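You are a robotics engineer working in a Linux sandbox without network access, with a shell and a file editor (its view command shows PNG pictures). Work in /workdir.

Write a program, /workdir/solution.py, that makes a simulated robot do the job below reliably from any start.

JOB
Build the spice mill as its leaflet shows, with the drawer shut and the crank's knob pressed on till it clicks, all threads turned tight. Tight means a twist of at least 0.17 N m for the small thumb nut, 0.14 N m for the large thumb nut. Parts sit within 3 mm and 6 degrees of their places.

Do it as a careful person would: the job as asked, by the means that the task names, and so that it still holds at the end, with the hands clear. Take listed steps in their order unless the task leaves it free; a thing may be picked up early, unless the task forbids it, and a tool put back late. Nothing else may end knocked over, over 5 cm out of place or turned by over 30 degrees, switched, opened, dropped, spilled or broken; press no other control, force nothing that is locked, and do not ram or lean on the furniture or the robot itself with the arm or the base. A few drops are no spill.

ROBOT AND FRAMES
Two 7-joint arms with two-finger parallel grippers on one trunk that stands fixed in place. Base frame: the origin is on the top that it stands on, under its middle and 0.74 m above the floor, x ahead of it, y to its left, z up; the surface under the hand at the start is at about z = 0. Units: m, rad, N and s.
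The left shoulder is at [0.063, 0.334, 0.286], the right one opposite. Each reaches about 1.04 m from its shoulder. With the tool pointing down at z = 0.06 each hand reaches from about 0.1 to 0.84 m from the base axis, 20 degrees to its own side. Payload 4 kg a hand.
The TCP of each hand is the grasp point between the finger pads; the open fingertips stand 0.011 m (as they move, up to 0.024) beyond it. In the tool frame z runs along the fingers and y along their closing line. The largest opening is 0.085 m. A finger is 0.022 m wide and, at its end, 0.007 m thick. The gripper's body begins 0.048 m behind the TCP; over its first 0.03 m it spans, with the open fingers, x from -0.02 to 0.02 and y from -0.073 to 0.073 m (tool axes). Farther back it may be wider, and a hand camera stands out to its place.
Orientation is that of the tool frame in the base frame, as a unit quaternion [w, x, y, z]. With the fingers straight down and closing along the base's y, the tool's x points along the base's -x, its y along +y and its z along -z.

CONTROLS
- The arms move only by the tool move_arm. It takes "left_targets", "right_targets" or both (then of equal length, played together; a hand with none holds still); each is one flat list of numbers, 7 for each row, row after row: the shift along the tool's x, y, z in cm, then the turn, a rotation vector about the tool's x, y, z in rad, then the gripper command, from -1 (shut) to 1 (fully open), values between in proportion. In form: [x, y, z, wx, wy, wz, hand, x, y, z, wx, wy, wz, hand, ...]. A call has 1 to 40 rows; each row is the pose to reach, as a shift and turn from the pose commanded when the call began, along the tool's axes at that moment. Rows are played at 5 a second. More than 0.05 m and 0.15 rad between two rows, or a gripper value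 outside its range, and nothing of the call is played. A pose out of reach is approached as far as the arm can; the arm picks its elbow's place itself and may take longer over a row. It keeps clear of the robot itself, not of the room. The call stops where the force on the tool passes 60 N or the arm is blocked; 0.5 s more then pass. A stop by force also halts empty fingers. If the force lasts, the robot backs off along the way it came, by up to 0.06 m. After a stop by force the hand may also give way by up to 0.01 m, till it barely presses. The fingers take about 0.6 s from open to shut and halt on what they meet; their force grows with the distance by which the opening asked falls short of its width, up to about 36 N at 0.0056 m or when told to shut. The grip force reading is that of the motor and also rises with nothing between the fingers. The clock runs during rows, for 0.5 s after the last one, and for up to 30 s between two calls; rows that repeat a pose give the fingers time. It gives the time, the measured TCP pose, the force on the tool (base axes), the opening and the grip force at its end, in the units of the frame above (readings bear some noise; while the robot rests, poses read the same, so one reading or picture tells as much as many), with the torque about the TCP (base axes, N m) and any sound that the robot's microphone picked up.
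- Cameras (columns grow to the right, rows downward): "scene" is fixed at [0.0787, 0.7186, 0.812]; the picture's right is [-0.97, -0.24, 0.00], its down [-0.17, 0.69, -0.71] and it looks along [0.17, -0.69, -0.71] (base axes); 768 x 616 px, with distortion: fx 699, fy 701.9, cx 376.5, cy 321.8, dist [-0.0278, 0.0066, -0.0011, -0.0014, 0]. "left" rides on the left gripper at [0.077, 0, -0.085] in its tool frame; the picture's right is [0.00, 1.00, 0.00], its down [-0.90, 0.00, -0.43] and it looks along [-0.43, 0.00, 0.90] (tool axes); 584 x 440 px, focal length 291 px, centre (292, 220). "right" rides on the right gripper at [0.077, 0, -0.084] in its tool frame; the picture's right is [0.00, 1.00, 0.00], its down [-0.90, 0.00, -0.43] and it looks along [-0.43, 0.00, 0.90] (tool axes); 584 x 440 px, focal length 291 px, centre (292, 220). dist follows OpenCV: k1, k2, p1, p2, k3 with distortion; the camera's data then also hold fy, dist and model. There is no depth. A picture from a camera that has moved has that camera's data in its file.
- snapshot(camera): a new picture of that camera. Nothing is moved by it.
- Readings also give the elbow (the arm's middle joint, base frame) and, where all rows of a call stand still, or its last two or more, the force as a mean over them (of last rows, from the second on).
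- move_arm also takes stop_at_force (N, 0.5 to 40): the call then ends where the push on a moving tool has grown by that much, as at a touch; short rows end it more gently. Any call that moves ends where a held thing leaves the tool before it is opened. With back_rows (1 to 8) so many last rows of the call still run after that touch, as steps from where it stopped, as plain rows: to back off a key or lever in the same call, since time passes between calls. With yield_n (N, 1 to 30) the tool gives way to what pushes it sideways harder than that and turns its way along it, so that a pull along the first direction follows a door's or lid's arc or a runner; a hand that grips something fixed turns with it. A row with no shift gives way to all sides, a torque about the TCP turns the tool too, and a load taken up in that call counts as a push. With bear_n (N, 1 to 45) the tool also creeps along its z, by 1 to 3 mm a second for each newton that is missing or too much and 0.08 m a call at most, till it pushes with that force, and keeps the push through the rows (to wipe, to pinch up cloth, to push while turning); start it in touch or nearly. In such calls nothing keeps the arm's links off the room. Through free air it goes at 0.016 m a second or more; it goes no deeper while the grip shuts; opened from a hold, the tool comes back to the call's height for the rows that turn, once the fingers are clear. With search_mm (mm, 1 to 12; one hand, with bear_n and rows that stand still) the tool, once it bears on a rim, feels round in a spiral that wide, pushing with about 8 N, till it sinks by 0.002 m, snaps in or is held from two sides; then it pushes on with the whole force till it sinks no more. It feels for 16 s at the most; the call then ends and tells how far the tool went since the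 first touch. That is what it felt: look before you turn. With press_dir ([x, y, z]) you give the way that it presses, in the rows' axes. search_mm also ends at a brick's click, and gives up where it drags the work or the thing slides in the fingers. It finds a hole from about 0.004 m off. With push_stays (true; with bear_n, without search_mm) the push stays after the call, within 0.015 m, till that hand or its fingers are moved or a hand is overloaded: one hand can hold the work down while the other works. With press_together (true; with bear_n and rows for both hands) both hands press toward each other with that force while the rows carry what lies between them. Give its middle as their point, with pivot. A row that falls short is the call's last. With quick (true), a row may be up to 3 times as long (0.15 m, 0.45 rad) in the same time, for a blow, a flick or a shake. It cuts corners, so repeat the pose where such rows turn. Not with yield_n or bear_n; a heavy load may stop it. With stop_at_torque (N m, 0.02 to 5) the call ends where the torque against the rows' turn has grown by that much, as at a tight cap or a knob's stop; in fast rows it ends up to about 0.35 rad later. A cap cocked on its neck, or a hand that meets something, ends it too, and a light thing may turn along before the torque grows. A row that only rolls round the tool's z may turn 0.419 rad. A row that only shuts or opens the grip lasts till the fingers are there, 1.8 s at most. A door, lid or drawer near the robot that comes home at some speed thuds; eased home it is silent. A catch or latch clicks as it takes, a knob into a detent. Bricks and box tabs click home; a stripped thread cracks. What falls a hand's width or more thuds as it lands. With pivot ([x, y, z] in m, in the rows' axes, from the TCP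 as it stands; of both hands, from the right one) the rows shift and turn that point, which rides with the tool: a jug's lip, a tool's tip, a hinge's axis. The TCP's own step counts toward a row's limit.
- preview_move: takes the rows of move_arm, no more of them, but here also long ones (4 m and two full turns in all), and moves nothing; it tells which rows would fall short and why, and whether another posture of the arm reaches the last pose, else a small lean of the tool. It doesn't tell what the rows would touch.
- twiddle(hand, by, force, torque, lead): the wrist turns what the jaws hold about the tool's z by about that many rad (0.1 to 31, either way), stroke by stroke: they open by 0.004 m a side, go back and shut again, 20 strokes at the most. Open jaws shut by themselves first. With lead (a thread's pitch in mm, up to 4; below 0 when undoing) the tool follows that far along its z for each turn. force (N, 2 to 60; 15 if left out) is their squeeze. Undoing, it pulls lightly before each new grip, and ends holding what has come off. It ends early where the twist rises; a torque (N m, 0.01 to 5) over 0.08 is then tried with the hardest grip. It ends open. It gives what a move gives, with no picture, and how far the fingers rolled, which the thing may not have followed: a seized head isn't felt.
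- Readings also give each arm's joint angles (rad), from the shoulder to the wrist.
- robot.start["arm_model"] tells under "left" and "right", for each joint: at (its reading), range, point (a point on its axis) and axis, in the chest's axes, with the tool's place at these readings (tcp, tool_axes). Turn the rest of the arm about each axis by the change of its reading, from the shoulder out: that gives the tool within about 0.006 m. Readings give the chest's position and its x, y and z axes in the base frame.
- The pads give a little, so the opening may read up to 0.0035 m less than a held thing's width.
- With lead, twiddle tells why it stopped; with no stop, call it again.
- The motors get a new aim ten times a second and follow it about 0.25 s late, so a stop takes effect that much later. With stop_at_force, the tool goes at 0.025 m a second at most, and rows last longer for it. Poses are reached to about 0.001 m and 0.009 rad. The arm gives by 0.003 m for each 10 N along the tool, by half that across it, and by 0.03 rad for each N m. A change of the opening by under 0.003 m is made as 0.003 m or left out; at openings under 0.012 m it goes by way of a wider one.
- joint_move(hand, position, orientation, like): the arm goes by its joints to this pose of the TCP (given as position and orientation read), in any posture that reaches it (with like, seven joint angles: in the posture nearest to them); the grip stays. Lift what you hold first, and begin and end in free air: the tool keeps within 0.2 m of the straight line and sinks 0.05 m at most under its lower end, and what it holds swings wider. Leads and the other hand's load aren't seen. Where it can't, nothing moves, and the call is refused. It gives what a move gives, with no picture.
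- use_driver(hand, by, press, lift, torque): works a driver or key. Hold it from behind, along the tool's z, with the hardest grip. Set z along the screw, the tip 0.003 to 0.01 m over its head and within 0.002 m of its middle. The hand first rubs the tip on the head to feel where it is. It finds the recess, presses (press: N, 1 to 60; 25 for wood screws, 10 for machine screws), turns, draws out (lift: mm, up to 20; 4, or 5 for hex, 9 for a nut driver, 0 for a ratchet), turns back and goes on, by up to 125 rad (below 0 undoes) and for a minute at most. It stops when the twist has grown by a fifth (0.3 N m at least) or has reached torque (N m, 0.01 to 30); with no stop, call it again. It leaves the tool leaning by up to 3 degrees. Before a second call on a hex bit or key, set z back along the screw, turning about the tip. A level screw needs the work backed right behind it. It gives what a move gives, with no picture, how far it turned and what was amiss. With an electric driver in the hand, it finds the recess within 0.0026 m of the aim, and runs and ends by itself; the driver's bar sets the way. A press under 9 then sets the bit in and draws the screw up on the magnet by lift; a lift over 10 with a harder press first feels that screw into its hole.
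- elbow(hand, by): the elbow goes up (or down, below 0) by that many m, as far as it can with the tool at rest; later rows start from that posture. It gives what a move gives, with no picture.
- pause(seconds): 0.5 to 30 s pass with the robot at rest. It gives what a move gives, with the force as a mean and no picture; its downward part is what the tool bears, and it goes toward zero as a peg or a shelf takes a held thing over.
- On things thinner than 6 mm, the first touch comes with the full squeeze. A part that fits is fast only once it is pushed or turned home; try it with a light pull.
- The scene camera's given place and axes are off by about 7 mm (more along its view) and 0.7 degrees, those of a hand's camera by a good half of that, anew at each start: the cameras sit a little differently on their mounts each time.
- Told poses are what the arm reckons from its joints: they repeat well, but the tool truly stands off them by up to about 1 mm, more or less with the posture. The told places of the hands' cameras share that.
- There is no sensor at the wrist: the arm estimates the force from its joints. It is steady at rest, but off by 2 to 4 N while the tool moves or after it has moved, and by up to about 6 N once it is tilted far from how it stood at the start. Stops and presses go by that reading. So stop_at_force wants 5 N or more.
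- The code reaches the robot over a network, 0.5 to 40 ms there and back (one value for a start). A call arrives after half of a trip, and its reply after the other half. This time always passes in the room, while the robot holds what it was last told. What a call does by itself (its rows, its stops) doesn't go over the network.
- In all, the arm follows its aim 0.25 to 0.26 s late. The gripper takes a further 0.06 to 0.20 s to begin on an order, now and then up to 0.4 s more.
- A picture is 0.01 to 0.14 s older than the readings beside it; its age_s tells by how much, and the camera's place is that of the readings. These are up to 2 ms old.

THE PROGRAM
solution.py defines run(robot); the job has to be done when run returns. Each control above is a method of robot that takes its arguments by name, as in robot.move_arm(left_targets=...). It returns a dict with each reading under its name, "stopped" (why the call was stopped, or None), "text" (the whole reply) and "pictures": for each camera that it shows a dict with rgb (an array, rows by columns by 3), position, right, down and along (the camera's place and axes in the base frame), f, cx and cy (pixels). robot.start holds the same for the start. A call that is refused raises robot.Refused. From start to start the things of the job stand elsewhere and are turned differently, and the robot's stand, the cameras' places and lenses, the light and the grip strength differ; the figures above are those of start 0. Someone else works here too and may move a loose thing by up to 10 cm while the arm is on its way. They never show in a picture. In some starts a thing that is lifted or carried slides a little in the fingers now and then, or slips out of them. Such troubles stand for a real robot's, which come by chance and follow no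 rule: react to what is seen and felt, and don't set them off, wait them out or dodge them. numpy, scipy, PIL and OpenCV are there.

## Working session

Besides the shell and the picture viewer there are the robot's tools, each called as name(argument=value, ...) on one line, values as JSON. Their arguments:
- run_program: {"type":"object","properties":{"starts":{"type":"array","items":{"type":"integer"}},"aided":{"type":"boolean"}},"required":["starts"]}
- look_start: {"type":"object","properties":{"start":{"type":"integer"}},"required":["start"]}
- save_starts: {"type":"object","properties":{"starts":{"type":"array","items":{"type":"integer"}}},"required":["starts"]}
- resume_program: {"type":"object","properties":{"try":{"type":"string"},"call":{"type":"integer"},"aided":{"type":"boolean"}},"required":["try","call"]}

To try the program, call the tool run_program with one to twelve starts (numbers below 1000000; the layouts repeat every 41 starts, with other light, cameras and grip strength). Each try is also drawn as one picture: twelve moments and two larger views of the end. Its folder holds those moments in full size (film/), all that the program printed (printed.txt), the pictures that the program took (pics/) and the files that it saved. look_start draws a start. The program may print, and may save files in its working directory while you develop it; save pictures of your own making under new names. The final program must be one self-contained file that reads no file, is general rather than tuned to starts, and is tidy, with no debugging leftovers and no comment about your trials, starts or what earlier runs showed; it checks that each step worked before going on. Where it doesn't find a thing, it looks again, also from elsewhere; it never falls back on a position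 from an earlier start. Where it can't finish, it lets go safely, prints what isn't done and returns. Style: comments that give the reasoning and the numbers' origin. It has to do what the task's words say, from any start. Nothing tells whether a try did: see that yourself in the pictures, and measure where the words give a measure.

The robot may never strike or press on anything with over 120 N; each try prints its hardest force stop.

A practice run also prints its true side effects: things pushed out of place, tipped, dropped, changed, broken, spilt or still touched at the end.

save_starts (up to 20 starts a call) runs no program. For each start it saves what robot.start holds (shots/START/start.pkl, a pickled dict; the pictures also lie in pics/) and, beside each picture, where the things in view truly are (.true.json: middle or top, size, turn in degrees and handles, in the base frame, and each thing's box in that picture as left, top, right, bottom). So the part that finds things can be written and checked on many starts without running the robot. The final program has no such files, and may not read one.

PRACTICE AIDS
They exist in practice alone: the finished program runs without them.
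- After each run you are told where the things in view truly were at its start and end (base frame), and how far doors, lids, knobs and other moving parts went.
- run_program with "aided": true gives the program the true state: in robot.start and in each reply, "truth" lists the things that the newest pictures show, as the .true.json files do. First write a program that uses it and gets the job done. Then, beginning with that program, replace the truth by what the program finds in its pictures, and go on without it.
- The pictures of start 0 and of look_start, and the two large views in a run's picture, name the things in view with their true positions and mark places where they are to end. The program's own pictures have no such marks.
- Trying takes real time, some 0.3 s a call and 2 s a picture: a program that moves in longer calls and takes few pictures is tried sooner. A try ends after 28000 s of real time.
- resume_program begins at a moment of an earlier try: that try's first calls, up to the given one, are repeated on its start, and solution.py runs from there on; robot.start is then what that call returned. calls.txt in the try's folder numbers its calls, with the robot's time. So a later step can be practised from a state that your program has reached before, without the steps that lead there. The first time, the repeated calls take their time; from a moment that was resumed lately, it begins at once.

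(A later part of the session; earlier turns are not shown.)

run_program(starts=[49,53,54,55,56,57,58,59,60,61,62,63], aided=true)

```text
start 49: the program ran to its end; ended at 1525 s after 446 calls; force stops 0; side effects: none; picture: runs/033_start49/film.png
truly, at the start (base frame, m): mill drawer middle [0.229, -0.102, 0.019], turned 15.0 degrees; lower burr middle [0.449, -0.311, 0.007], turned 171.0 degrees; copper bush middle [0.172, -0.245, 0.005], turned -160.0 degrees; upper burr middle [0.526, -0.206, 0.051], turned -165.0 degrees; green burr ring middle [0.516, -0.077, 0.018], turned 174.0 degrees; hopper middle [0.397, 0.121, 0.023], turned -91.0 degrees; pillar middle [0.259, -0.257, 0.018], turned 37.0 degrees; red fibre washer middle [0.235, 0.148, 0.004], turned 15.0 degrees; pillar middle [0.301, -0.4, 0.018], turned -1.0 degrees; red fibre washer middle [0.149, 0.072, 0.004], turned -124.0 degrees; hopper lid middle [0.533, 0.205, 0.011], turned 83.0 degrees; crank middle [0.199, -0.386, 0.014], turned 139.0 degrees; steel collar middle [0.454, -0.414, 0.004], turned 119.0 degrees; small thumb nut middle [0.376, 0.247, 0.007], turned -69.0 degrees; small thumb nut middle [0.51, 0.062, 0.007], turned 99.0 degrees; large thumb nut middle [0.294, -0.204, 0.007], turned -150.0 degrees
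truly, at the end (base frame, m): mill drawer middle [0.385, -0.107, 0.031], turned -89.0 degrees; lower burr middle [0.395, -0.107, 0.073], turned 172.0 degrees; upper burr middle [0.395, -0.107, 0.132], turned 179.0 degrees; green burr ring middle [0.396, -0.107, 0.084], turned -122.0 degrees; hopper middle [0.395, -0.107, 0.125], turned -90.0 degrees; pillar middle [0.395, -0.03, 0.084], turned 37.0 degrees; red fibre washer middle [0.395, -0.185, 0.114], turned -25.0 degrees; pillar middle [0.395, -0.186, 0.084], turned -16.0 degrees; red fibre washer middle [0.395, -0.029, 0.114], turned -122.0 degrees; hopper lid middle [0.396, -0.107, 0.153], turned 88.0 degrees; crank middle [0.395, -0.148, 0.18], turned -91.0 degrees; steel collar middle [0.395, -0.107, 0.187], turned 104.0 degrees; small thumb nut middle [0.395, -0.185, 0.125], turned -76.0 degrees; small thumb nut middle [0.395, -0.029, 0.125], turned 106.0 degrees; large thumb nut middle [0.395, -0.107, 0.199], turned -149.0 degrees; crank knob middle [0.395, -0.193, 0.19], turned 166.0 degrees
t 1524 mishaps 1 hunts 1 aside 2

start 53: the program ran to its end; ended at 1602 s after 484 calls; force stops 0; side effects: none; picture: runs/033_start53/film.png
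truly, at the start (base frame, m): mill drawer middle [0.194, 0.116, 0.019], turned -89.0 degrees; lower burr middle [0.265, -0.221, 0.007], turned -159.0 degrees; copper bush middle [0.222, -0.388, 0.005], turned 162.0 degrees; upper burr middle [0.483, -0.051, 0.051], turned -30.0 degrees; green burr ring middle [0.198, -0.003, 0.018], turned -101.0 degrees; hopper middle [0.324, 0.179, 0.023], turned -84.0 degrees; pillar middle [0.189, -0.304, 0.018], turned 138.0 degrees; red fibre washer middle [0.085, -0.089, 0.004], turned 166.0 degrees; pillar middle [0.244, -0.082, 0.018], turned 126.0 degrees; red fibre washer middle [0.256, 0.345, 0.004], turned -141.0 degrees; hopper lid middle [0.451, 0.176, 0.011], turned -76.0 degrees; crank middle [0.15, -0.162, 0.014], turned 159.0 degrees; steel collar middle [0.413, -0.322, 0.004], turned -147.0 degrees; small thumb nut middle [0.176, -0.091, 0.007], turned 76.0 degrees; small thumb nut middle [0.237, 0.2, 0.007], turned 141.0 degrees; large thumb nut middle [0.038, -0.188, 0.007], turned 32.0 degrees
truly, at the end (base frame, m): mill drawer middle [0.335, -0.056, 0.031], turned -90.0 degrees; lower burr middle [0.345, -0.057, 0.073], turned -153.0 degrees; copper bush middle [0.345, -0.057, 0.085], turned 176.0 degrees; upper burr middle [0.345, -0.057, 0.132], turned 1.0 degrees; green burr ring middle [0.346, -0.056, 0.084], turned -105.0 degrees; hopper middle [0.345, -0.057, 0.125], turned -90.0 degrees; pillar middle [0.345, 0.021, 0.084], turned 137.0 degrees; red fibre washer middle [0.345, 0.021, 0.114], turned -117.0 degrees; pillar middle [0.345, -0.135, 0.084], turned 136.0 degrees; red fibre washer middle [0.345, -0.135, 0.114], turned 160.0 degrees; hopper lid middle [0.345, -0.057, 0.153], turned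 -80.0 degrees; crank middle [0.345, -0.098, 0.18], turned -90.0 degrees; steel collar middle [0.345, -0.057, 0.187], turned -159.0 degrees; small thumb nut middle [0.345, 0.021, 0.125], turned 83.0 degrees; small thumb nut middle [0.345, -0.135, 0.125], turned 146.0 degrees; large thumb nut middle [0.345, -0.057, 0.199], turned -6.0 degrees
t 1602 mishaps 2 hunts 2 aside 5

start 54: the program ran to its end; ended at 1583 s after 467 calls; force stops 0; side effects: none; picture: runs/033_start54/film.png
truly, at the start (base frame, m): mill drawer middle [0.062, 0.151, 0.019], turned -28.0 degrees; lower burr middle [0.419, -0.233, 0.007], turned 137.0 degrees; copper bush middle [0.385, -0.353, 0.005], turned -95.0 degrees; upper burr middle [0.246, -0.153, 0.051], turned -104.0 degrees; green burr ring middle [0.451, -0.074, 0.018], turned -155.0 degrees; hopper middle [0.399, 0.132, 0.023], turned -168.0 degrees; pillar middle [0.179, -0.216, 0.018], turned 113.0 degrees; red fibre washer middle [0.426, 0.281, 0.004], turned 36.0 degrees; pillar middle [0.312, -0.297, 0.018], turned -128.0 degrees; hopper lid middle [0.222, 0.031, 0.011], turned -109.0 degrees; crank middle [0.193, -0.299, 0.014], turned 5.0 degrees; steel collar middle [0.242, -0.365, 0.004], turned 69.0 degrees; small thumb nut middle [0.201, 0.211, 0.007], turned -94.0 degrees; small thumb nut middle [0.24, 0.117, 0.007], turned 165.0 degrees; large thumb nut middle [0.274, -0.222, 0.007], turned 63.0 degrees; crank knob middle [0.42, 0.012, 0.013], turned 53.0 degrees
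truly, at the end (base frame, m): mill drawer middle [0.335, -0.056, 0.031], turned -90.0 degrees; lower burr middle [0.345, -0.057, 0.073], turned 123.0 degrees; copper bush middle [0.345, -0.057, 0.085], turned -80.0 degrees; green burr ring middle [0.346, -0.058, 0.084], turned -152.0 degrees; hopper middle [0.345, -0.057, 0.125], turned -90.0 degrees; pillar middle [0.345, 0.021, 0.084], turned 110.0 degrees; red fibre washer middle [0.345, -0.136, 0.114], turned 37.0 degrees; pillar middle [0.345, -0.135, 0.084], turned -127.0 degrees; red fibre washer middle [0.345, 0.021, 0.114], turned 53.0 degrees; hopper lid middle [0.345, -0.057, 0.153], turned -113.0 degrees; crank middle [0.345, -0.098, 0.18], turned -90.0 degrees; steel collar middle [0.345, -0.057, 0.187], turned 46.0 degrees; small thumb nut middle [0.345, -0.135, 0.125], turned -87.0 degrees; small thumb nut middle [0.345, 0.021, 0.125], turned 170.0 degrees; large thumb nut middle [0.345, -0.057, 0.199], turned 70.0 degrees; crank knob middle [0.344, -0.143, 0.19], turned 94.0 degrees
t 1583 mishaps 1 hunts 1 aside 3

start 55: the program ran to its end; ended at 463 s after 113 calls; force stops 0; side effects: none; picture: runs/033_start55/film.png
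truly, at the start (base frame, m): lower burr middle [0.257, -0.213, 0.007], turned 165.0 degrees; copper bush middle [0.49, -0.264, 0.005], turned -118.0 degrees; upper burr middle [0.272, -0.313, 0.051], turned 178.0 degrees; green burr ring middle [0.449, -0.077, 0.018], turned 40.0 degrees; hopper middle [0.294, 0.171, 0.023], turned -96.0 degrees; pillar middle [0.435, -0.156, 0.018], turned 39.0 degrees; pillar middle [0.212, -0.3, 0.018], turned 49.0 degrees; red fibre washer middle [0.253, -0.029, 0.004], turned -5.0 degrees; hopper lid middle [0.53, 0.233, 0.011], turned 172.0 degrees; steel collar middle [0.435, -0.229, 0.004], turned 174.0 degrees; small thumb nut middle [0.443, 0.121, 0.007], turned 47.0 degrees; small thumb nut middle [0.364, 0.324, 0.007], turned 137.0 degrees; large thumb nut middle [0.423, -0.353, 0.007], turned -102.0 degrees; crank knob middle [0.32, -0.219, 0.013], turned -70.0 degrees; food waste caddy lid middle [0.547, -0.65, 0.366], turned to -0.0 degrees (shut 0.0, open 108.0); food waste caddy middle [0.548, -0.65, 0.264], turned -90.0 degrees
truly, at the end (base frame, m): mill drawer middle [0.263, -0.049, 0.026], turned -117.0 degrees; lower burr middle [0.257, -0.213, 0.007], turned 165.0 degrees; copper bush middle [0.49, -0.264, 0.005], turned -118.0 degrees; upper burr middle [0.272, -0.313, 0.051], turned 178.0 degrees; green burr ring middle [0.449, -0.077, 0.018], turned 40.0 degrees; hopper middle [0.294, 0.171, 0.023], turned -96.0 degrees; pillar middle [0.435, -0.156, 0.018], turned 39.0 degrees; red fibre washer middle [0.111, 0.214, 0.004], turned -122.0 degrees; pillar middle [0.212, -0.3, 0.018], turned 49.0 degrees; red fibre washer middle [0.28, -0.016, 0.004], turned -1.0 degrees; hopper lid middle [0.53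, 0.233, 0.011], turned 172.0 degrees; crank middle [0.131, -0.076, 0.014], turned -108.0 degrees; steel collar middle [0.435, -0.229, 0.004], turned 174.0 degrees; small thumb nut middle [0.443, 0.121, 0.007], turned 47.0 degrees; small thumb nut middle [0.364, 0.324, 0.007], turned 137.0 degrees; large thumb nut middle [0.423, -0.353, 0.007], turned -102.0 degrees
truly, parts that move: food waste caddy lid turns from 0 (shut) to 108 (open) degrees: -0 at the start, -0 to -0 on the way, -0 at the end
Stopped: the drawer is not to be found
Not done: drawer, lower burr, copper bush, upper burr, pillar, pillar, burr ring, hopper, washer, washer, small thumb nut, small thumb nut, lid, crank, collar, large thumb nut, knob
t 463 mishaps 1 hunts 1 aside 0

start 56: the program ran to its end; ended at 1652 s after 477 calls; force stops 0; side effects: none; picture: runs/033_start56/film.png
truly, at the start (base frame, m): mill drawer middle [0.063, -0.126, 0.019], turned -118.0 degrees; lower burr middle [0.112, -0.222, 0.007], turned -87.0 degrees; copper bush middle [0.225, -0.452, 0.005], turned -4.0 degrees; upper burr middle [0.264, -0.176, 0.051], turned -118.0 degrees; green burr ring middle [0.314, -0.396, 0.018], turned 58.0 degrees; hopper middle [0.409, 0.054, 0.023], turned -42.0 degrees; pillar middle [0.504, -0.459, 0.018], turned 112.0 degrees; red fibre washer middle [0.49, -0.177, 0.004], turned 72.0 degrees; pillar middle [0.116, -0.498, 0.018], turned 13.0 degrees; red fibre washer middle [0.198, 0.024, 0.004], turned 37.0 degrees; hopper lid middle [0.505, -0.271, 0.011], turned 177.0 degrees; crank middle [0.433, -0.452, 0.014], turned 97.0 degrees; steel collar middle [0.495, -0.419, 0.004], turned -92.0 degrees; small thumb nut middle [0.25, -0.05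, 0.007], turned 106.0 degrees; small thumb nut middle [0.103, 0.089, 0.007], turned 48.0 degrees; large thumb nut middle [0.372, -0.531, 0.007], turned 44.0 degrees
truly, at the end (base frame, m): mill drawer middle [0.385, -0.206, 0.031], turned -90.0 degrees; upper burr middle [0.395, -0.207, 0.132], turned -91.0 degrees; green burr ring middle [0.395, -0.206, 0.084], turned 60.0 degrees; hopper middle [0.395, -0.207, 0.125], turned -90.0 degrees; pillar middle [0.394, -0.285, 0.084], turned 113.0 degrees; red fibre washer middle [0.395, -0.285, 0.114], turned 15.0 degrees; pillar middle [0.395, -0.129, 0.084], turned 30.0 degrees; red fibre washer middle [0.395, -0.129, 0.114], turned 9.0 degrees; hopper lid middle [0.395, -0.207, 0.153], turned 173.0 degrees; crank middle [0.395, -0.248, 0.18], turned -90.0 degrees; steel collar middle [0.395, -0.207, 0.187], turned -100.0 degrees; small thumb nut middle [0.395, -0.129, 0.125], turned 113.0 degrees; small thumb nut middle [0.395, -0.285, 0.125], turned 136.0 degrees; large thumb nut middle [0.395, -0.207, 0.199], turned 50.0 degrees; crank knob middle [0.394, -0.293, 0.19], turned 115.0 degrees; spice mill leaflet middle [0.672, -0.222, 0.133], turned -91.0 degrees
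t 1652 mishaps 0 hunts 1 aside 4

start 57: the program ran to its end; ended at 355 s after 102 calls; force stops 0; side effects: none; picture: runs/033_start57/film.png
truly, at the start (base frame, m): mill drawer middle [0.27, 0.019, 0.019], turned -10.0 degrees; lower burr middle [0.496, -0.449, 0.007], turned -177.0 degrees; copper bush middle [0.201, -0.387, 0.005], turned -78.0 degrees; upper burr middle [0.484, -0.33, 0.051], turned -48.0 degrees; green burr ring middle [0.091, -0.431, 0.018], turned 108.0 degrees; hopper middle [0.391, 0.031, 0.023], turned -90.0 degrees; pillar middle [0.303, -0.176, 0.018], turned -104.0 degrees; red fibre washer middle [0.197, 0.067, 0.004], turned -54.0 degrees; pillar middle [0.246, -0.456, 0.018], turned -106.0 degrees; red fibre washer middle [0.311, 0.17, 0.004], turned -160.0 degrees; hopper lid middle [0.502, 0.023, 0.011], turned 168.0 degrees; crank middle [0.416, -0.438, 0.014], turned -88.0 degrees; steel collar middle [0.246, -0.24, 0.004], turned -29.0 degrees; small thumb nut middle [0.518, -0.182, 0.007], turned 157.0 degrees; small thumb nut middle [0.297, 0.125, 0.007], turned 70.0 degrees; large thumb nut middle [0.269, -0.375, 0.007], turned 68.0 degrees
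truly, at the end (base frame, m): mill drawer middle [0.304, -0.214, 0.025], turned -75.0 degrees; lower burr middle [0.496, -0.449, 0.007], turned -177.0 degrees; copper bush middle [0.201, -0.387, 0.005], turned -78.0 degrees; upper burr middle [0.484, -0.33, 0.051], turned -48.0 degrees; green burr ring middle [0.091, -0.431, 0.018], turned 108.0 degrees; hopper middle [0.391, 0.031, 0.023], turned -90.0 degrees; pillar middle [0.515, -0.088, 0.018], turned -104.0 degrees; red fibre washer middle [0.197, 0.067, 0.004], turned -54.0 degrees; pillar middle [0.246, -0.456, 0.018], turned -106.0 degrees; red fibre washer middle [0.311, 0.17, 0.004], turned -160.0 degrees; hopper lid middle [0.502, 0.023, 0.011], turned 168.0 degrees; crank middle [0.416, -0.438, 0.014], turned -88.0 degrees; steel collar middle [0.246, -0.24, 0.004], turned -29.0 degrees; small thumb nut middle [0.518, -0.182, 0.007], turned 157.0 degrees; small thumb nut middle [0.297, 0.125, 0.007], turned 70.0 degrees; large thumb nut middle [0.269, -0.375, 0.007], turned 68.0 degrees
Stopped: the drawer is not to be found
Not done: drawer, lower burr, copper bush, upper burr, pillar, pillar, burr ring, hopper, washer, washer, small thumb nut, small thumb nut, lid, crank, collar, large thumb nut, knob
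t 355 mishaps 1 hunts 1 aside 1

start 58: the program ran to its end; ended at 501 s after 170 calls; force stops 0; side effects: none; picture: runs/033_start58/film.png
truly, at the start (base frame, m): mill drawer middle [0.238, -0.373, 0.019], turned -30.0 degrees; lower burr middle [0.294, -0.849, 0.007], turned -64.0 degrees; copper bush middle [0.298, -0.681, 0.005], turned -176.0 degrees; upper burr middle [0.53, -0.485, 0.051], turned -58.0 degrees; green burr ring middle [0.266, -0.498, 0.018], turned 72.0 degrees; hopper middle [0.349, -0.317, 0.023], turned -91.0 degrees; pillar middle [0.284, -0.724, 0.018], turned -16.0 degrees; red fibre washer middle [0.444, -0.187, 0.004], turned -149.0 degrees; pillar middle [0.152, -0.703, 0.018], turned 132.0 degrees; red fibre washer middle [0.354, -0.169, 0.004], turned 48.0 degrees; hopper lid middle [0.459, -0.362, 0.011], turned -1.0 degrees; crank middle [0.224, -0.701, 0.014], turned 90.0 degrees; steel collar middle [0.455, -0.741, 0.004], turned 29.0 degrees; small thumb nut middle [0.185, -0.526, 0.007], turned -86.0 degrees; small thumb nut middle [0.068, -0.452, 0.007], turned 172.0 degrees; large thumb nut middle [0.452, -0.811, 0.007], turned 62.0 degrees
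truly, at the end (base frame, m): mill drawer middle [0.385, -0.558, 0.031], turned -90.0 degrees; lower burr middle [0.395, -0.557, 0.073], turned -60.0 degrees; copper bush middle [0.395, -0.557, 0.085], turned -178.0 degrees; upper burr middle [0.501, -0.372, 0.016], turned 156.0 degrees; green burr ring middle [0.515, -0.257, 0.018], turned 103.0 degrees; hopper middle [0.349, -0.317, 0.023], turned -91.0 degrees; pillar middle [0.284, -0.724, 0.018], turned -16.0 degrees; red fibre washer middle [0.444, -0.187, 0.004], turned -149.0 degrees; red fibre washer middle [0.354, -0.169, 0.004], turned 48.0 degrees; hopper lid middle [0.447, -0.35, 0.011], turned 9.0 degrees; crank middle [0.224, -0.701, 0.014], turned 90.0 degrees; steel collar middle [0.455, -0.741, 0.004], turned 29.0 degrees; small thumb nut middle [0.185, -0.526, 0.007], turned -86.0 degrees; small thumb nut middle [0.068, -0.452, 0.007], turned 172.0 degrees; crank knob middle [0.217, -0.854, 0.013], turned -64.0 degrees; hob knob middle [0.25, -0.137, 0.009], turned -90.0 degrees
Stopped: the upper burr is not to be found
Not done: upper burr, pillar, pillar, burr ring, hopper, washer, washer, small thumb nut, small thumb nut, lid, crank, collar, large thumb nut, knob
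t 500 mishaps 1 hunts 2 aside 2

start 59: the program ran to its end; ended at 1549 s after 455 calls; force stops 0; side effects: none; picture: runs/033_start59/film.png
truly, at the start (base frame, m): mill drawer middle [0.51, 0.04, 0.019], turned -175.0 degrees; lower burr middle [0.252, -0.225, 0.007], turned -82.0 degrees; copper bush middle [0.281, -0.038, 0.005], turned 132.0 degrees; upper burr middle [0.511, -0.207, 0.051], turned 133.0 degrees; green burr ring middle [0.081, -0.213, 0.018], turned 109.0 degrees; hopper middle [0.397, 0.118, 0.023], turned -99.0 degrees; pillar middle [0.229, -0.15, 0.018], turned -5.0 degrees; red fibre washer middle [0.243, 0.05, 0.004], turned -162.0 degrees; pillar middle [0.242, -0.108, 0.018], turned 10.0 degrees; red fibre washer middle [0.193, 0.01, 0.004], turned -86.0 degrees; hopper lid middle [0.61, 0.177, 0.011], turned 2.0 degrees; crank middle [0.491, -0.334, 0.014], turned -123.0 degrees; steel collar middle [0.185, -0.134, 0.004], turned -168.0 degrees; small thumb nut middle [0.325, 0.252, 0.007], turned -17.0 degrees; small thumb nut middle [0.29, 0.033, 0.007], turned 168.0 degrees; large thumb nut middle [0.403, -0.404, 0.007], turned 29.0 degrees
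truly, at the end (base frame, m): mill drawer middle [0.385, -0.107, 0.031], turned -90.0 degrees; copper bush middle [0.395, -0.107, 0.085], turned 130.0 degrees; upper burr middle [0.395, -0.107, 0.132], turned 180.0 degrees; green burr ring middle [0.395, -0.108, 0.084], turned 109.0 degrees; hopper middle [0.396, -0.107, 0.125], turned -90.0 degrees; pillar middle [0.395, -0.029, 0.084], turned -4.0 degrees; red fibre washer middle [0.395, -0.185, 0.114], turned -167.0 degrees; pillar middle [0.395, -0.185, 0.084], turned 19.0 degrees; red fibre washer middle [0.395, -0.029, 0.114], turned -131.0 degrees; hopper lid middle [0.396, -0.107, 0.153], turned -2.0 degrees; crank middle [0.396, -0.147, 0.18], turned -90.0 degrees; steel collar middle [0.395, -0.107, 0.187], turned -175.0 degrees; small thumb nut middle [0.395, -0.029, 0.125], turned -54.0 degrees; small thumb nut middle [0.395, -0.185, 0.125], turned 174.0 degrees; large thumb nut middle [0.395, -0.107, 0.199], turned 49.0 degrees; crank knob middle [0.396, -0.193, 0.19], turned -79.0 degrees
t 1549 mishaps 1 hunts 1 aside 2

start 60: the program ran to its end; ended at 1514 s after 437 calls; force stops 0; side effects: none; picture: runs/033_start60/film.png
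truly, at the start (base frame, m): mill drawer middle [0.361, 0.096, 0.019], turned -46.0 degrees; lower burr middle [0.501, -0.109, 0.007], turned -51.0 degrees; copper bush middle [0.185, -0.384, 0.005], turned -89.0 degrees; upper burr middle [0.259, -0.205, 0.051], turned -112.0 degrees; green burr ring middle [0.245, -0.081, 0.018], turned -44.0 degrees; hopper middle [0.457, 0.216, 0.023], turned 8.0 degrees; pillar middle [0.162, -0.228, 0.018], turned 70.0 degrees; red fibre washer middle [0.294, 0.008, 0.004], turned -34.0 degrees; pillar middle [0.271, -0.27, 0.018], turned 32.0 degrees; red fibre washer middle [0.242, 0.266, 0.004], turned -127.0 degrees; hopper lid middle [0.489, 0.1, 0.011], turned 4.0 degrees; crank middle [0.364, -0.352, 0.014], turned 126.0 degrees; steel collar middle [0.222, -0.315, 0.004], turned 93.0 degrees; small thumb nut middle [0.139, 0.029, 0.007], turned 41.0 degrees; small thumb nut middle [0.194, 0.12, 0.007], turned 147.0 degrees; large thumb nut middle [0.164, -0.159, 0.007], turned 160.0 degrees
truly, at the end (base frame, m): mill drawer middle [0.385, -0.107, 0.031], turned -90.0 degrees; lower burr middle [0.395, -0.107, 0.073], turned -50.0 degrees; green burr ring middle [0.395, -0.107, 0.084], turned -66.0 degrees; hopper middle [0.395, -0.106, 0.125], turned -90.0 degrees; pillar middle [0.395, -0.029, 0.084], turned 70.0 degrees; red fibre washer middle [0.395, -0.029, 0.114], turned -48.0 degrees; pillar middle [0.394, -0.185, 0.084], turned 7.0 degrees; red fibre washer middle [0.394, -0.185, 0.114], turned -127.0 degrees; hopper lid middle [0.395, -0.107, 0.153], turned 2.0 degrees; crank middle [0.395, -0.148, 0.18], turned -90.0 degrees; steel collar middle [0.395, -0.107, 0.187], turned 79.0 degrees; small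 thumb nut middle [0.395, -0.029, 0.125], turned 52.0 degrees; small thumb nut middle [0.395, -0.185, 0.125], turned 154.0 degrees; large thumb nut middle [0.395, -0.107, 0.199], turned 144.0 degrees; crank knob middle [0.395, -0.193, 0.19], turned -101.0 degrees; spice mill leaflet middle [0.679, -0.107, 0.133], turned -90.0 degrees
t 1514 mishaps 0 hunts 0 aside 3

start 61: the program ran to its end; ended at 1608 s after 475 calls; force stops 0; side effects: none; picture: runs/033_start61/film.png
truly, at the start (base frame, m): mill drawer middle [0.174, -0.085, 0.019], turned 23.0 degrees; lower burr middle [0.28, 0.011, 0.007], turned 36.0 degrees; copper bush middle [0.397, -0.349, 0.005], turned 161.0 degrees; upper burr middle [0.151, -0.347, 0.051], turned 82.0 degrees; green burr ring middle [0.511, -0.153, 0.018], turned 177.0 degrees; hopper middle [0.401, 0.172, 0.023], turned -97.0 degrees; pillar middle [0.138, -0.213, 0.018], turned 51.0 degrees; red fibre washer middle [0.534, 0.109, 0.004], turned -40.0 degrees; pillar middle [0.318, -0.125, 0.018], turned -27.0 degrees; red fibre washer middle [0.262, 0.088, 0.004], turned -52.0 degrees; hopper lid middle [0.499, -0.007, 0.011], turned 95.0 degrees; crank middle [0.244, -0.192, 0.014], turned 29.0 degrees; steel collar middle [0.499, -0.306, 0.004], turned 96.0 degrees; small thumb nut middle [0.14, 0.101, 0.007], turned -96.0 degrees; small thumb nut middle [0.347, 0.036, 0.007], turned 154.0 degrees; large thumb nut middle [0.291, -0.31, 0.007], turned 34.0 degrees
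truly, at the end (base frame, m): mill drawer middle [0.385, -0.107, 0.031], turned -90.0 degrees; lower burr middle [0.395, -0.107, 0.073], turned 34.0 degrees; copper bush middle [0.395, -0.107, 0.085], turned 147.0 degrees; green burr ring middle [0.395, -0.106, 0.084], turned 177.0 degrees; hopper middle [0.395, -0.107, 0.125], turned -90.0 degrees; pillar middle [0.395, -0.03, 0.084], turned 48.0 degrees; red fibre washer middle [0.395, -0.185, 0.114], turned -41.0 degrees; pillar middle [0.395, -0.185, 0.084], turned -25.0 degrees; red fibre washer middle [0.395, -0.029, 0.114], turned -83.0 degrees; hopper lid middle [0.395, -0.107, 0.153], turned 96.0 degrees; crank middle [0.395, -0.148, 0.18], turned -90.0 degrees; steel collar middle [0.395, -0.107, 0.187], turned 78.0 degrees; small thumb nut middle [0.395, -0.185, 0.125], turned -90.0 degrees; small thumb nut middle [0.395, -0.029, 0.125], turned 71.0 degrees; large thumb nut middle [0.395, -0.107, 0.199], turned 39.0 degrees; crank knob middle [0.395, -0.193, 0.19], turned 9.0 degrees
t 1608 mishaps 2 hunts 2 aside 3

start 62: the program ran to its end; ended at 1994 s after 559 calls; force stops 0; side effects: none; picture: runs/033_start62/film.png
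truly, at the start (base frame, m): mill drawer middle [0.451, 0.016, 0.019], turned -21.0 degrees; lower burr middle [0.215, -0.153, 0.007], turned 52.0 degrees; copper bush middle [0.502, -0.378, 0.005], turned 109.0 degrees; upper burr middle [0.367, -0.29, 0.051], turned -112.0 degrees; green burr ring middle [0.455, -0.106, 0.018], turned -117.0 degrees; hopper middle [0.319, 0.2, 0.023], turned -72.0 degrees; pillar middle [0.239, -0.004, 0.018], turned 22.0 degrees; red fibre washer middle [0.184, 0.279, 0.004], turned -168.0 degrees; pillar middle [0.181, -0.034, 0.018], turned -44.0 degrees; red fibre washer middle [0.159, 0.168, 0.004], turned 47.0 degrees; hopper lid middle [0.446, 0.145, 0.011], turned -89.0 degrees; crank middle [0.321, -0.218, 0.014], turned -169.0 degrees; steel collar middle [0.094, -0.153, 0.004], turned -72.0 degrees; small thumb nut middle [0.254, -0.062, 0.007], turned -114.0 degrees; small thumb nut middle [0.513, 0.22, 0.007], turned 135.0 degrees; large thumb nut middle [0.255, -0.33, 0.007], turned -48.0 degrees
truly, at the end (base frame, m): mill drawer middle [0.335, -0.057, 0.031], turned -90.0 degrees; lower burr middle [0.345, -0.057, 0.073], turned 37.0 degrees; copper bush middle [0.345, -0.057, 0.085], turned 123.0 degrees; upper burr middle [0.345, -0.057, 0.132], turned -89.0 degrees; green burr ring middle [0.345, -0.058, 0.084], turned -116.0 degrees; hopper middle [0.344, -0.057, 0.125], turned -90.0 degrees; pillar middle [0.345, -0.135, 0.084], turned 22.0 degrees; red fibre washer middle [0.345, -0.135, 0.114], turned -178.0 degrees; pillar middle [0.345, 0.021, 0.084], turned -42.0 degrees; red fibre washer middle [0.346, 0.021, 0.114], turned 46.0 degrees; hopper lid middle [0.345, -0.057, 0.153], turned -89.0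 degrees; crank middle [0.345, -0.098, 0.18], turned -90.0 degrees; steel collar middle [0.345, -0.057, 0.187], turned -85.0 degrees; small thumb nut middle [0.345, 0.021, 0.125], turned -112.0 degrees; small thumb nut middle [0.345, -0.135, 0.125], turned 144.0 degrees; large thumb nut middle [0.345, -0.057, 0.199], turned -42.0 degrees
t 1994 mishaps 3 hunts 2 aside 3

start 63: the program ran to its end; ended at 1450 s after 442 calls; force stops 0; side effects: none; picture: runs/033_start63/film.png
truly, at the start (base frame, m): mill drawer middle [0.227, 0.093, 0.019], turned -161.0 degrees; lower burr middle [0.483, -0.241, 0.007], turned -134.0 degrees; copper bush middle [0.174, -0.244, 0.005], turned 81.0 degrees; upper burr middle [0.114, -0.076, 0.051], turned -129.0 degrees; green burr ring middle [0.303, -0.25, 0.018], turned -162.0 degrees; hopper middle [0.365, 0.174, 0.023], turned -94.0 degrees; pillar middle [0.252, -0.108, 0.018], turned -16.0 degrees; red fibre washer middle [0.191, 0.181, 0.004], turned 158.0 degrees; pillar middle [0.425, -0.373, 0.018], turned 159.0 degrees; red fibre washer middle [0.086, 0.182, 0.004], turned -62.0 degrees; hopper lid middle [0.519, 0.247, 0.011], turned 167.0 degrees; crank middle [0.487, -0.131, 0.014], turned 98.0 degrees; steel collar middle [0.235, -0.006, 0.004], turned -41.0 degrees; small thumb nut middle [0.099, 0.094, 0.007], turned -9.0 degrees; small thumb nut middle [0.458, 0.107, 0.007], turned -135.0 degrees; large thumb nut middle [0.384, -0.248, 0.007], turned 168.0 degrees
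truly, at the end (base frame, m): mill drawer middle [0.335, -0.057, 0.031], turned -90.0 degrees; lower burr middle [0.345, -0.057, 0.073], turned -134.0 degrees; copper bush middle [0.345, -0.057, 0.085], turned 87.0 degrees; green burr ring middle [0.344, -0.057, 0.084], turned -155.0 degrees; hopper middle [0.345, -0.056, 0.125], turned -90.0 degrees; pillar middle [0.345, 0.021, 0.084], turned -15.0 degrees; red fibre washer middle [0.344, -0.135, 0.114], turned 112.0 degrees; pillar middle [0.345, -0.136, 0.084], turned 131.0 degrees; red fibre washer middle [0.345, 0.021, 0.114], turned 106.0 degrees; hopper lid middle [0.345, -0.057, 0.153], turned 164.0 degrees; crank middle [0.345, -0.097, 0.18], turned -90.0 degrees; steel collar middle [0.345, -0.057, 0.187], turned -49.0 degrees; small thumb nut middle [0.345, 0.021, 0.125], turned 0.0 degrees; small thumb nut middle [0.345, -0.135, 0.125], turned -126.0 degrees; large thumb nut middle [0.345, -0.057, 0.199], turned -178.0 degrees; crank knob middle [0.345, -0.143, 0.19], turned 105.0 degrees
t 1450 mishaps 1 hunts 1 aside 2
```

```bash
cd /workdir && cat o2.txt; for s in 55 57; do echo == $s; ./LL 033_start$s 'MOVE drawer' 'END' 190 | grep -v -E "PIC|joint_move" | cut -c1-190 | head -42; done
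```

```text
71 030_start31 room small thumb nut [0.12 0.37] up 0: !!there is no way to take the small thumb nut 10s
74 029_start14 room pillar [ 0.02 -0.07] up 0: !!there is no way to take the pillar 8s
78 030_start26 room collar [ 0.11 -0.68] up 0: !!there is no way to take the collar 21s
83 030_start27 mill copper bush [ 0.34 -0.35] up 0: !!there is no way to take the copper bush 4s
87 030_start24 room pillar [ 0.12 -0.48] up 0: !!there is no way to take the pillar 1s
88 030_start20 room collar [ 0.67 -0.48] up 0: !!there is no way to take the collar 4s
101 030_start26 room lower burr [ 0.19 -0.68] up 0: !!there is no way to take the lower burr 4s
118 030_start31 room copper bush [ 0.1  -0.43] up 0: !!there is no way to take the copper bush 1s
121 029_start15 room collar [ 0.73 -0.57] up 0: !!there is no way to take the collar 3s
124 030_start27 room knob [ 0.08 -0.68] up -1: !!there is no way to take the knob 2s
125 029_start12 room pillar [ 0.08 -0.42] up 0: !!there is no way to take the pillar 1s
132 030_start29 room washer [ 0.04 -0.05] up 0: !!there is no way to take the washer 3s
135 030_start20 room pillar [ 0.11 -0.48] up 0: !!there is no way to take the pillar 3s
143 029_start8 leaflet knob [ 0.7  -0.34] up 0: !!there is no way to take the knob 3s
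145 030_start21 room pillar [ 0.16 -0.43] up 0: !!there is no way to take the pillar 1s
146 030_start29 room knob [ 0.06 -0.39] up -1: !!there is no way to take the knob 0s
158 029_start9 leaflet lower burr [ 0.66 -0.33] up 0: !!there is no way to take the lower burr 4s
178 030_start23 room copper bush [ 0.16 -0.48] up 0: !!there is no way to take the copper bush 2s
191 029_start12 room pillar [ 0.21 -0.43] up 0: !!there is no way to take the pillar 1s
192 030_start28 room collar [ 0.2  -0.68] up 0: !!there is no way to take the collar 4s
196 029_start15 room washer [0.06 0.27] up 0: !!there is no way to take the washer 1s
200 029_start10 room collar [ 0.25 -0.78] up 0: !!there is no way to take the collar 4s
205 030_start21 leaflet small thumb nut [0.57 0.16] up -1: !!there is no way to take the small thumb nut 1s
206 030_start21 leaflet small thumb nut [0.55 0.16] up -1: >-1 >0 >0 >1 seat 0.2 7s
224 030_start28 room large thumb nut [ 0.11 -0.67] up -1: !!there is no way to take the large thumb nut 2s
229 030_start21 room small thumb nut [0.67 0.17] up -1: !!there is no way to take the small thumb nut 1s
236 030_start21 leaflet small thumb nut [0.57 0.16] up -1: !!there is no way to take the small thumb nut 1s
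237 030_start27 drawer knob [ 0.33 -0.31] up 1: !!there is no way to take the knob 7s
239 030_start28 mill knob [ 0.33 -0.36] up 0: !!there is no way to take the knob 11s
246 030_start26 room burr ring [ 0.11 -0.67] up 0: !!there is no way to take the burr ring 3s
249 030_start26 room pillar [ 0.73 -0.65] up 0: !!there is no way to take the pillar 2s
264 029_start12 room washer [ 0.03 -0.05] up 0: !!there is no way to take the washer 1s
275 030_start30 room knob [ 0.14 -0.47] up -1: !!there is no way to take the knob 1s
293 029_start12 room copper bush [ 0.09 -0.43] up 0: !!there is no way to take the copper bush 1s
295 029_start13 room collar [ 0.11 -0.43] up 0: !!there is no way to take the collar 1s
34 bad of 250
== 55
MOVE drawer seat cost 2.01 hold 6.0 from [87.2,153.0,56.9] yaw -2.753 lean -0.450 to [214.0,-51.4,72.4] yaw -1.568 lean -0.450
  27 t93.7  [87.6,152.1,115.4] yaw -2.750 lean -0.448 n16 err [0.4,-0.9,-1.5] 0.007 F[-1.0,-1.6,3.3] g13.6  
refit drawer q 0.81 moved [4.0,-0.4,0.0] 0.002 
  29 t94.7  [91.3,152.7,117.3] yaw -2.760 lean -0.454 n2 err [-0.0,0.1,0.4] 0.006 F[-1.9,-0.2,-0.1] g13.6  
  30 t98.2 S10 [91.3,152.7,56.5] yaw -2.760 lean -0.454 n15 err [-0.0,0.1,-0.4] 0.006 F[-1.2,-2.3,0.2] g13.6  
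  31 t99.3  [91.3,152.5,57.8] yaw -2.758 lean -0.451 n1 err [-0.0,-0.1,0.9] 0.005 F[0.6,-0.3,2.0] g6.1  
  32 t100.3  [91.5,152.2,77.5] yaw -2.758 lean -0.451 n2 err [0.2,-0.4,0.6] 0.005 F[-1.9,0.9,0.3] g6.1  
  33 t105.6  [214.1,-50.8,307.2] yaw -1.568 lean -0.452 n24 err [0.1,0.6,0.3] 0.002 F[-0.2,-2.8,-0.9] g6.1  
  34 t107.3  [214.1,-51.1,112.5] yaw -1.568 lean -0.448 n6 err [-0.2,0.4,-0.8] 0.006 F[-0.1,-0.7,-0.5] g6.1  
take_aim shift [0,0,0] slid [-0.4,0.5,-5.4] turn [0.002,-0.003,0.004] 
  36 t110.0 S10 [214.5,-51.6,77.3] yaw -1.571 lean -0.451 n10 err [-0.1,0.1,-0.6] 0.004 F[1.5,-1.4,-0.7] g6.1  
  37 t113.8 S7 [230.5,-50.6,77.8] yaw -1.570 lean -0.449 n30 err [-40.6,1.0,-0.1] 0.004 F[-3.2,-1.9,-0.5] g6.1  TOUCH 16 
  38 t130.9 {'bear_n': 9,'press_dir': [-0.0,1.0,-0.0],'search_mm': 3} [232.8,-50.0,79.0] yaw -1.575 lean -0.503 n8 err [2.3,0.6,1.2] 0.055 F[-7.8,1.2,0.3] g6.4   || right joints allow a turn
  39 t132.4 S7 [231.4,-53.8,78.7] yaw -1.569 lean -0.436 n16 err [-39.7,-0.7,-0.3] 0.017 F[-1.8,-1.1,-2.5] g6.1  TOUCH 5 (
  40 t149.5 {'bear_n': 9,'press_dir': [0.0,1.0,0.0],'search_mm': 3} [232.0,-53.5,79.8] yaw -1.574 lean -0.461 n8 err [0.6,0.3,1.1] 0.025 F[-6.8,0.5,-0.6] g6.4   || right joints allow a turn 
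  41 t150.6  [231.9,-52.4,78.3] yaw -1.575 lean -0.461 n3 err [3.4,-0.0,0.4] 0.010 F[-1.5,-2.3,1.9] g6.4  
  42 t151.6 S7 [232.0,-51.8,77.9] yaw -1.572 lean -0.458 n16 err [-39.1,0.5,0.0] 0.007 F[-2.3,-2.5,-1.0] g6.4  TOUCH 2 (
  43 t168.8 {'bear_n': 9,'press_dir': [0.0,1.0,0.0],'search_mm': 3} [231.5,-53.4,76.7] yaw -1.569 lean -0.488 n8 err [-0.5,-1.6,-1.2] 0.032 F[-11.2,2.8,1.5] g6.1   || right joints allow a tu
  44 t169.9  [230.9,-52.8,77.6] yaw -1.569 lean -0.467 n3 err [3.8,-1.8,-0.3] 0.019 F[-3.2,-1.7,1.6] g6.1  
  45 t170.8  [227.5,-51.8,77.5] yaw -1.572 lean -0.448 n2 err [0.4,-0.8,-0.4] 0.005 F[0.7,-1.3,0.9] g6.1  
  46 t172.8 S7 [231.4,-50.6,77.2] yaw -1.576 lean -0.449 n20 err [-39.7,0.3,-0.7] 0.005 F[-1.1,-1.9,-0.5] g6.1  TOUCH 7 (
  47 t189.9 {'bear_n': 9,'press_dir': [0.01,1.0,-0.01],'search_mm': 3} [233.3,-48.9,78.4] yaw -1.581 lean -0.483 n8 err [1.9,1.7,1.2] 0.035 F[-6.9,-1.1,-0.4] g6.4   || right joints allow a t
  48 t191.0  [231.6,-52.3,80.7] yaw -1.570 lean -0.443 n3 err [3.0,-0.6,-0.2] 0.012 F[-2.0,0.1,-1.8] g6.1  
  49 t192.1 S7 [232.3,-51.4,81.1] yaw -1.571 lean -0.442 n16 err [-38.8,0.2,0.2] 0.010 F[-2.2,-1.9,-1.1] g6.4  TOUCH 3 (
  50 t209.2 {'bear_n': 9,'press_dir': [0.0,1.0,-0.0],'search_mm': 3} [233.1,-52.0,81.8] yaw -1.569 lean -0.441 n8 err [0.8,-0.6,0.7] 0.003 F[-9.8,0.5,1.4] g6.4   || right joints allow a turn
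  51 t210.3  [231.4,-53.0,77.1] yaw -1.574 lean -0.464 n3 err [2.8,0.2,0.2] 0.018 F[-3.0,-1.5,3.5] g6.1  
  52 t211.4 S7 [231.7,-52.8,77.1] yaw -1.574 lean -0.462 n16 err [-39.4,0.3,0.2] 0.012 F[-2.6,-3.5,-1.1] g6.1  TOUCH 3 (
  53 t228.5 {'bear_n': 9,'press_dir': [0.01,1.0,0.0],'search_mm': 3} [231.6,-53.6,77.6] yaw -1.575 lean -0.483 n8 err [-0.1,-0.8,0.5] 0.021 F[-10.4,2.9,1.6] g6.1   || right joints allow a tu
  54 t229.6  [231.4,-52.7,76.7] yaw -1.570 lean -0.452 n3 err [3.6,-2.5,-0.2] 0.005 F[-2.3,-1.8,0.6] g6.1  
  55 t230.6  [229.0,-49.8,77.3] yaw -1.570 lean -0.452 n2 err [1.2,0.4,0.4] 0.005 F[-1.5,-2.5,0.7] g6.1  
  56 t232.4 S7 [231.3,-49.3,77.1] yaw -1.571 lean -0.451 n19 err [-39.8,0.8,0.2] 0.004 F[-1.0,-2.6,-0.1] g6.1  TOUCH 7 (
  57 t249.6 {'bear_n': 9,'press_dir': [0.0,1.0,-0.0],'search_mm': 3} [231.9,-51.0,75.7] yaw -1.577 lean -0.487 n8 err [0.6,-1.7,-1.4] 0.039 F[-8.7,1.7,1.6] g6.1   || right joints allow a tur
  58 t250.7  [231.3,-52.9,83.0] yaw -1.570 lean -0.469 n3 err [4.0,-1.2,-0.9] 0.019 F[-0.6,-0.9,-1.7] g6.1  
  59 t251.6  [227.2,-50.8,84.3] yaw -1.570 lean -0.449 n2 err [-0.1,0.9,0.4] 0.005 F[-0.5,-1.1,-1.2] g6.4  
  60 t253.4 S7 [228.4,-51.8,84.2] yaw -1.571 lean -0.451 n21 err [-42.7,-0.2,0.3] 0.004 F[-2.4,-1.5,-1.2] g6.1  TOUCH 6 (
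  61 t258.2 {'bear_n': 9,'press_dir': [0.0,1.0,-0.0],'search_mm': 3} [234.1,-50.0,87.6] yaw -1.578 lean -0.445 n8 err [5.7,1.8,3.4] 0.026 F[-3.0,-2.3,0.0] g6.4  stopped in row 8 (right hand)
  62 t259.8 S7 [233.3,-49.2,87.2] yaw -1.572 lean -0.449 n15 err [-37.8,0.4,0.2] 0.010 F[-1.9,-0.9,-0.8] g6.4  TOUCH 5 (
  63 t276.8 {'bear_n': 9,'press_dir': [-0.0,1.0,-0.01],'search_mm': 3} [236.5,-48.6,88.0] yaw -1.573 lean -0.526 n8 err [3.2,0.6,0.8] 0.077 F[-8.4,0.8,0.8] g6.4   || right joints allow a tur
  64 t277.8 S7 [236.3,-50.5,89.3] yaw -1.575 lean -0.465 n12 err [-34.8,2.6,0.9] 0.019 F[-3.2,-2.1,2.5] g6.4  TOUCH 2 (
  65 t290.5 {'bear_n': 9,'press_dir': [-0.0,1.0,-0.02],'search_mm': 3} [244.7,-49.8,88.9] yaw -1.584 lean -0.397 n8 err [8.4,0.7,-0.4] 0.070 F[-1.5,-0.3,-0.4] g0.0  stopped in row 8 (right h
MISHAP Slip: stopped in row 8 (right hand): the held thing left the tool; the commanded pose is now the measured one
  66 t291.4  [244.7,-49.8,88.9] yaw -1.584 lean -0.397 n1 err [0.0,0.0,0.0] 0.000 F[-1.5,-0.2,-0.4] g13.9  
== 57
MOVE drawer seat cost 2.03 hold 6.0 from [260.1,-8.4,56.9] yaw -0.174 lean -0.450 to [263.6,-202.7,72.4] yaw -1.571 lean -0.450
  42 t142.6  [260.0,-8.9,116.5] yaw -0.179 lean -0.456 n11 err [-0.1,-0.5,-0.4] 0.007 F[0.1,-0.9,1.2] g14.0  
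refit drawer q 0.72 moved [-0.4,1.2,0.0] 0.001 
  44 t143.6  [260.8,-7.1,116.9] yaw -0.172 lean -0.445 n2 err [1.1,0.1,0.0] 0.005 F[-0.9,-1.0,0.8] g14.0  
  45 t147.1 S10 [260.1,-6.8,57.6] yaw -0.170 lean -0.445 n15 err [0.4,0.4,0.7] 0.006 F[0.1,-1.1,0.0] g14.0  
  46 t148.2  [260.1,-6.8,57.6] yaw -0.172 lean -0.445 n1 err [0.4,0.4,0.7] 0.005 F[0.2,-1.0,-0.1] g6.0  
  47 t149.2  [259.9,-7.0,77.7] yaw -0.172 lean -0.445 n2 err [0.2,0.2,0.8] 0.005 F[-0.2,-0.6,-1.7] g6.0  
  48 t153.5  [263.9,-202.7,306.9] yaw -1.567 lean -0.459 n19 err [0.3,0.0,0.0] 0.010 F[1.0,-0.6,-0.3] g6.0  
  49 t155.2  [264.2,-201.6,113.3] yaw -1.570 lean -0.439 n6 err [0.7,1.4,0.2] 0.006 F[0.3,-0.6,-0.8] g6.0  
take_aim shift [0,0,0] slid [-0.2,0.3,-9.1] turn [-0.002,0.002,-0.001] 
  51 t157.8 S10 [264.4,-201.1,81.3] yaw -1.570 lean -0.442 n10 err [0.7,2.0,-0.1] 0.006 F[0.0,0.1,1.3] g6.0  
  52 t161.9 S7 [280.6,-201.7,81.7] yaw -1.569 lean -0.449 n30 err [-39.6,1.4,0.3] 0.002 F[-3.0,-0.9,0.1] g6.0  TOUCH 18 
  53 t179.0 {'bear_n': 9,'press_dir': [-0.0,1.0,0.0],'search_mm': 3} [282.5,-204.1,83.1] yaw -1.568 lean -0.510 n8 err [1.9,-2.4,1.4] 0.061 F[-6.7,-1.0,1.2] g6.0   || right joints allow a tu
  54 t179.9 S7 [288.4,-206.0,83.2] yaw -1.574 lean -0.423 n15 err [-31.8,2.1,-0.1] 0.027 F[-1.1,0.6,1.4] g0.0  stopped in row 3 (right hand): the held thing left the tool; the commanded pose
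MISHAP Slip: stopped in row 3 (right hand): the held thing left the tool; the commanded pose is now the measured one
  55 t181.0  [288.3,-206.2,83.1] yaw -1.577 lean -0.423 n1 err [-0.1,-0.2,-0.1] 0.003 F[-0.9,0.9,1.3] g14.0  
  56 t183.8  [289.2,-206.1,290.5] yaw -1.574 lean -0.003 n11 err [0.9,0.1,0.5] 0.007 F[0.8,0.0,0.3] g14.0  
HUNT drawer [315.9,-209.4,17.4] yaw -0.004 up [-0.009,-0.025,1.0]
  57 t185.1  [289.1,-206.0,290.5] yaw -1.574 lean -0.003 n1 err [0.8,0.2,0.5] 0.007 F[0.7,0.0,0.3] g85.3  
  60 t187.4  [316.4,-130.0,299.8] yaw -1.574 lean 0.003 n1 err [-0.1,-0.5,0.2] 0.004 F[-0.7,-0.7,1.2] g85.3  
search drawer floor 0.000 q 0.26 [302.7,-222.7,0.0] yaw 0.005 up [0.0,0.0,1.0] 
search drawer floor 0.066 q 0.09 [336.9,-217.4,66.0] yaw 0.252 up [0.0,0.0,1.0] 
along_seat drawer q 0.25 off [-79.4,0.0,-0.1] yaw 0.029 
  63 t196.2  [395.4,-209.8,300.0] yaw 3.138 lean -0.002 n1 err [-0.2,0.0,-0.1] 0.000 F[-1.1,1.6,1.6] g85.3  
search drawer floor 0.000 q 0.27 [310.2,-212.0,0.0] yaw -2.864 up [0.0,0.0,1.0] (4.8s)
search drawer floor 0.066 q 0.05 [335.2,-203.2,66.0] yaw 0.476 up [0.0,0.0,1.0] 
along_seat drawer q 0.22 off [-80.9,-0.0,-0.2] yaw 0.013 
  66 t208.1  [315.5,-289.7,300.1] yaw 1.569 lean 0.001 n1 err [0.1,0.0,-0.1] 0.000 F[1.3,0.2,1.1] g85.3  
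  69 t222.3  [480.5,42.4,300.2] yaw 0.299 lean 0.002 n1 err [-0.1,-0.1,0.1] 0.000 F[0.3,0.2,0.3] g85.3  
  72 t239.6  [489.8,-207.9,299.7] yaw 0.603 lean 0.001 n1 err [0.0,0.0,0.0] 0.000 F[1.5,1.6,1.1] g85.3  
  75 t242.4  [470.1,-428.2,300.0] yaw 0.299 lean -0.002 n1 err [0.0,0.0,0.0] 0.000 F[0.2,1.1,1.2] g85.3  
  78 t253.9  [249.7,-457.3,299.7] yaw -2.845 lean 0.000 n1 err [0.0,0.1,0.0] 0.000 F[0.4,-0.8,1.3] g85.3  
  81 t258.7  [250.3,-207.7,300.3] yaw -2.845 lean 0.000 n1 err [0.0,0.0,0.0] 0.002 F[-0.1,0.3,0.8] g85.3  
search drawer floor 0.000 q 0.18 [301.2,-213.4,0.0] yaw 1.857 up [0.0,0.0,1.0] (18.2s)
search drawer floor 0.066 q 0.05 [326.3,-200.0,66.0] yaw -1.326 up [0.0,0.0,1.0] (4.8s)
along_seat drawer q 0.21 off [-81.8,-0.1,-0.6] yaw 0.009 
search drawer floor 0.000 q 0.27 [310.2,-212.0,0.0] yaw -2.864 up [0.0,0.0,1.0] (4.9s)
search drawer floor 0.066 q 0.05 [335.2,-203.2,66.0] yaw 0.476 up [0.0,0.0,1.0] 
along_seat drawer q 0.22 off [-80.9,-0.0,-0.2] yaw 0.013 
  84 t291.7  [239.8,62.3,300.3] yaw -2.845 lean -0.000 n1 err [0.3,-0.5,0.4] 0.002 F[0.5,0.2,2.1] g85.3  
  87 t300.8  [479.7,42.6,300.0] yaw -0.603 lean -0.004 n1 err [0.0,0.1,-0.1] 0.000 F[-0.1,0.8,1.2] g85.3  
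  90 t303.8  [490.0,-207.7,299.9] yaw -0.603 lean -0.004 n1 err [0.2,0.4,-0.1] 0.003 F[1.9,0.8,1.1] g85.3  
```

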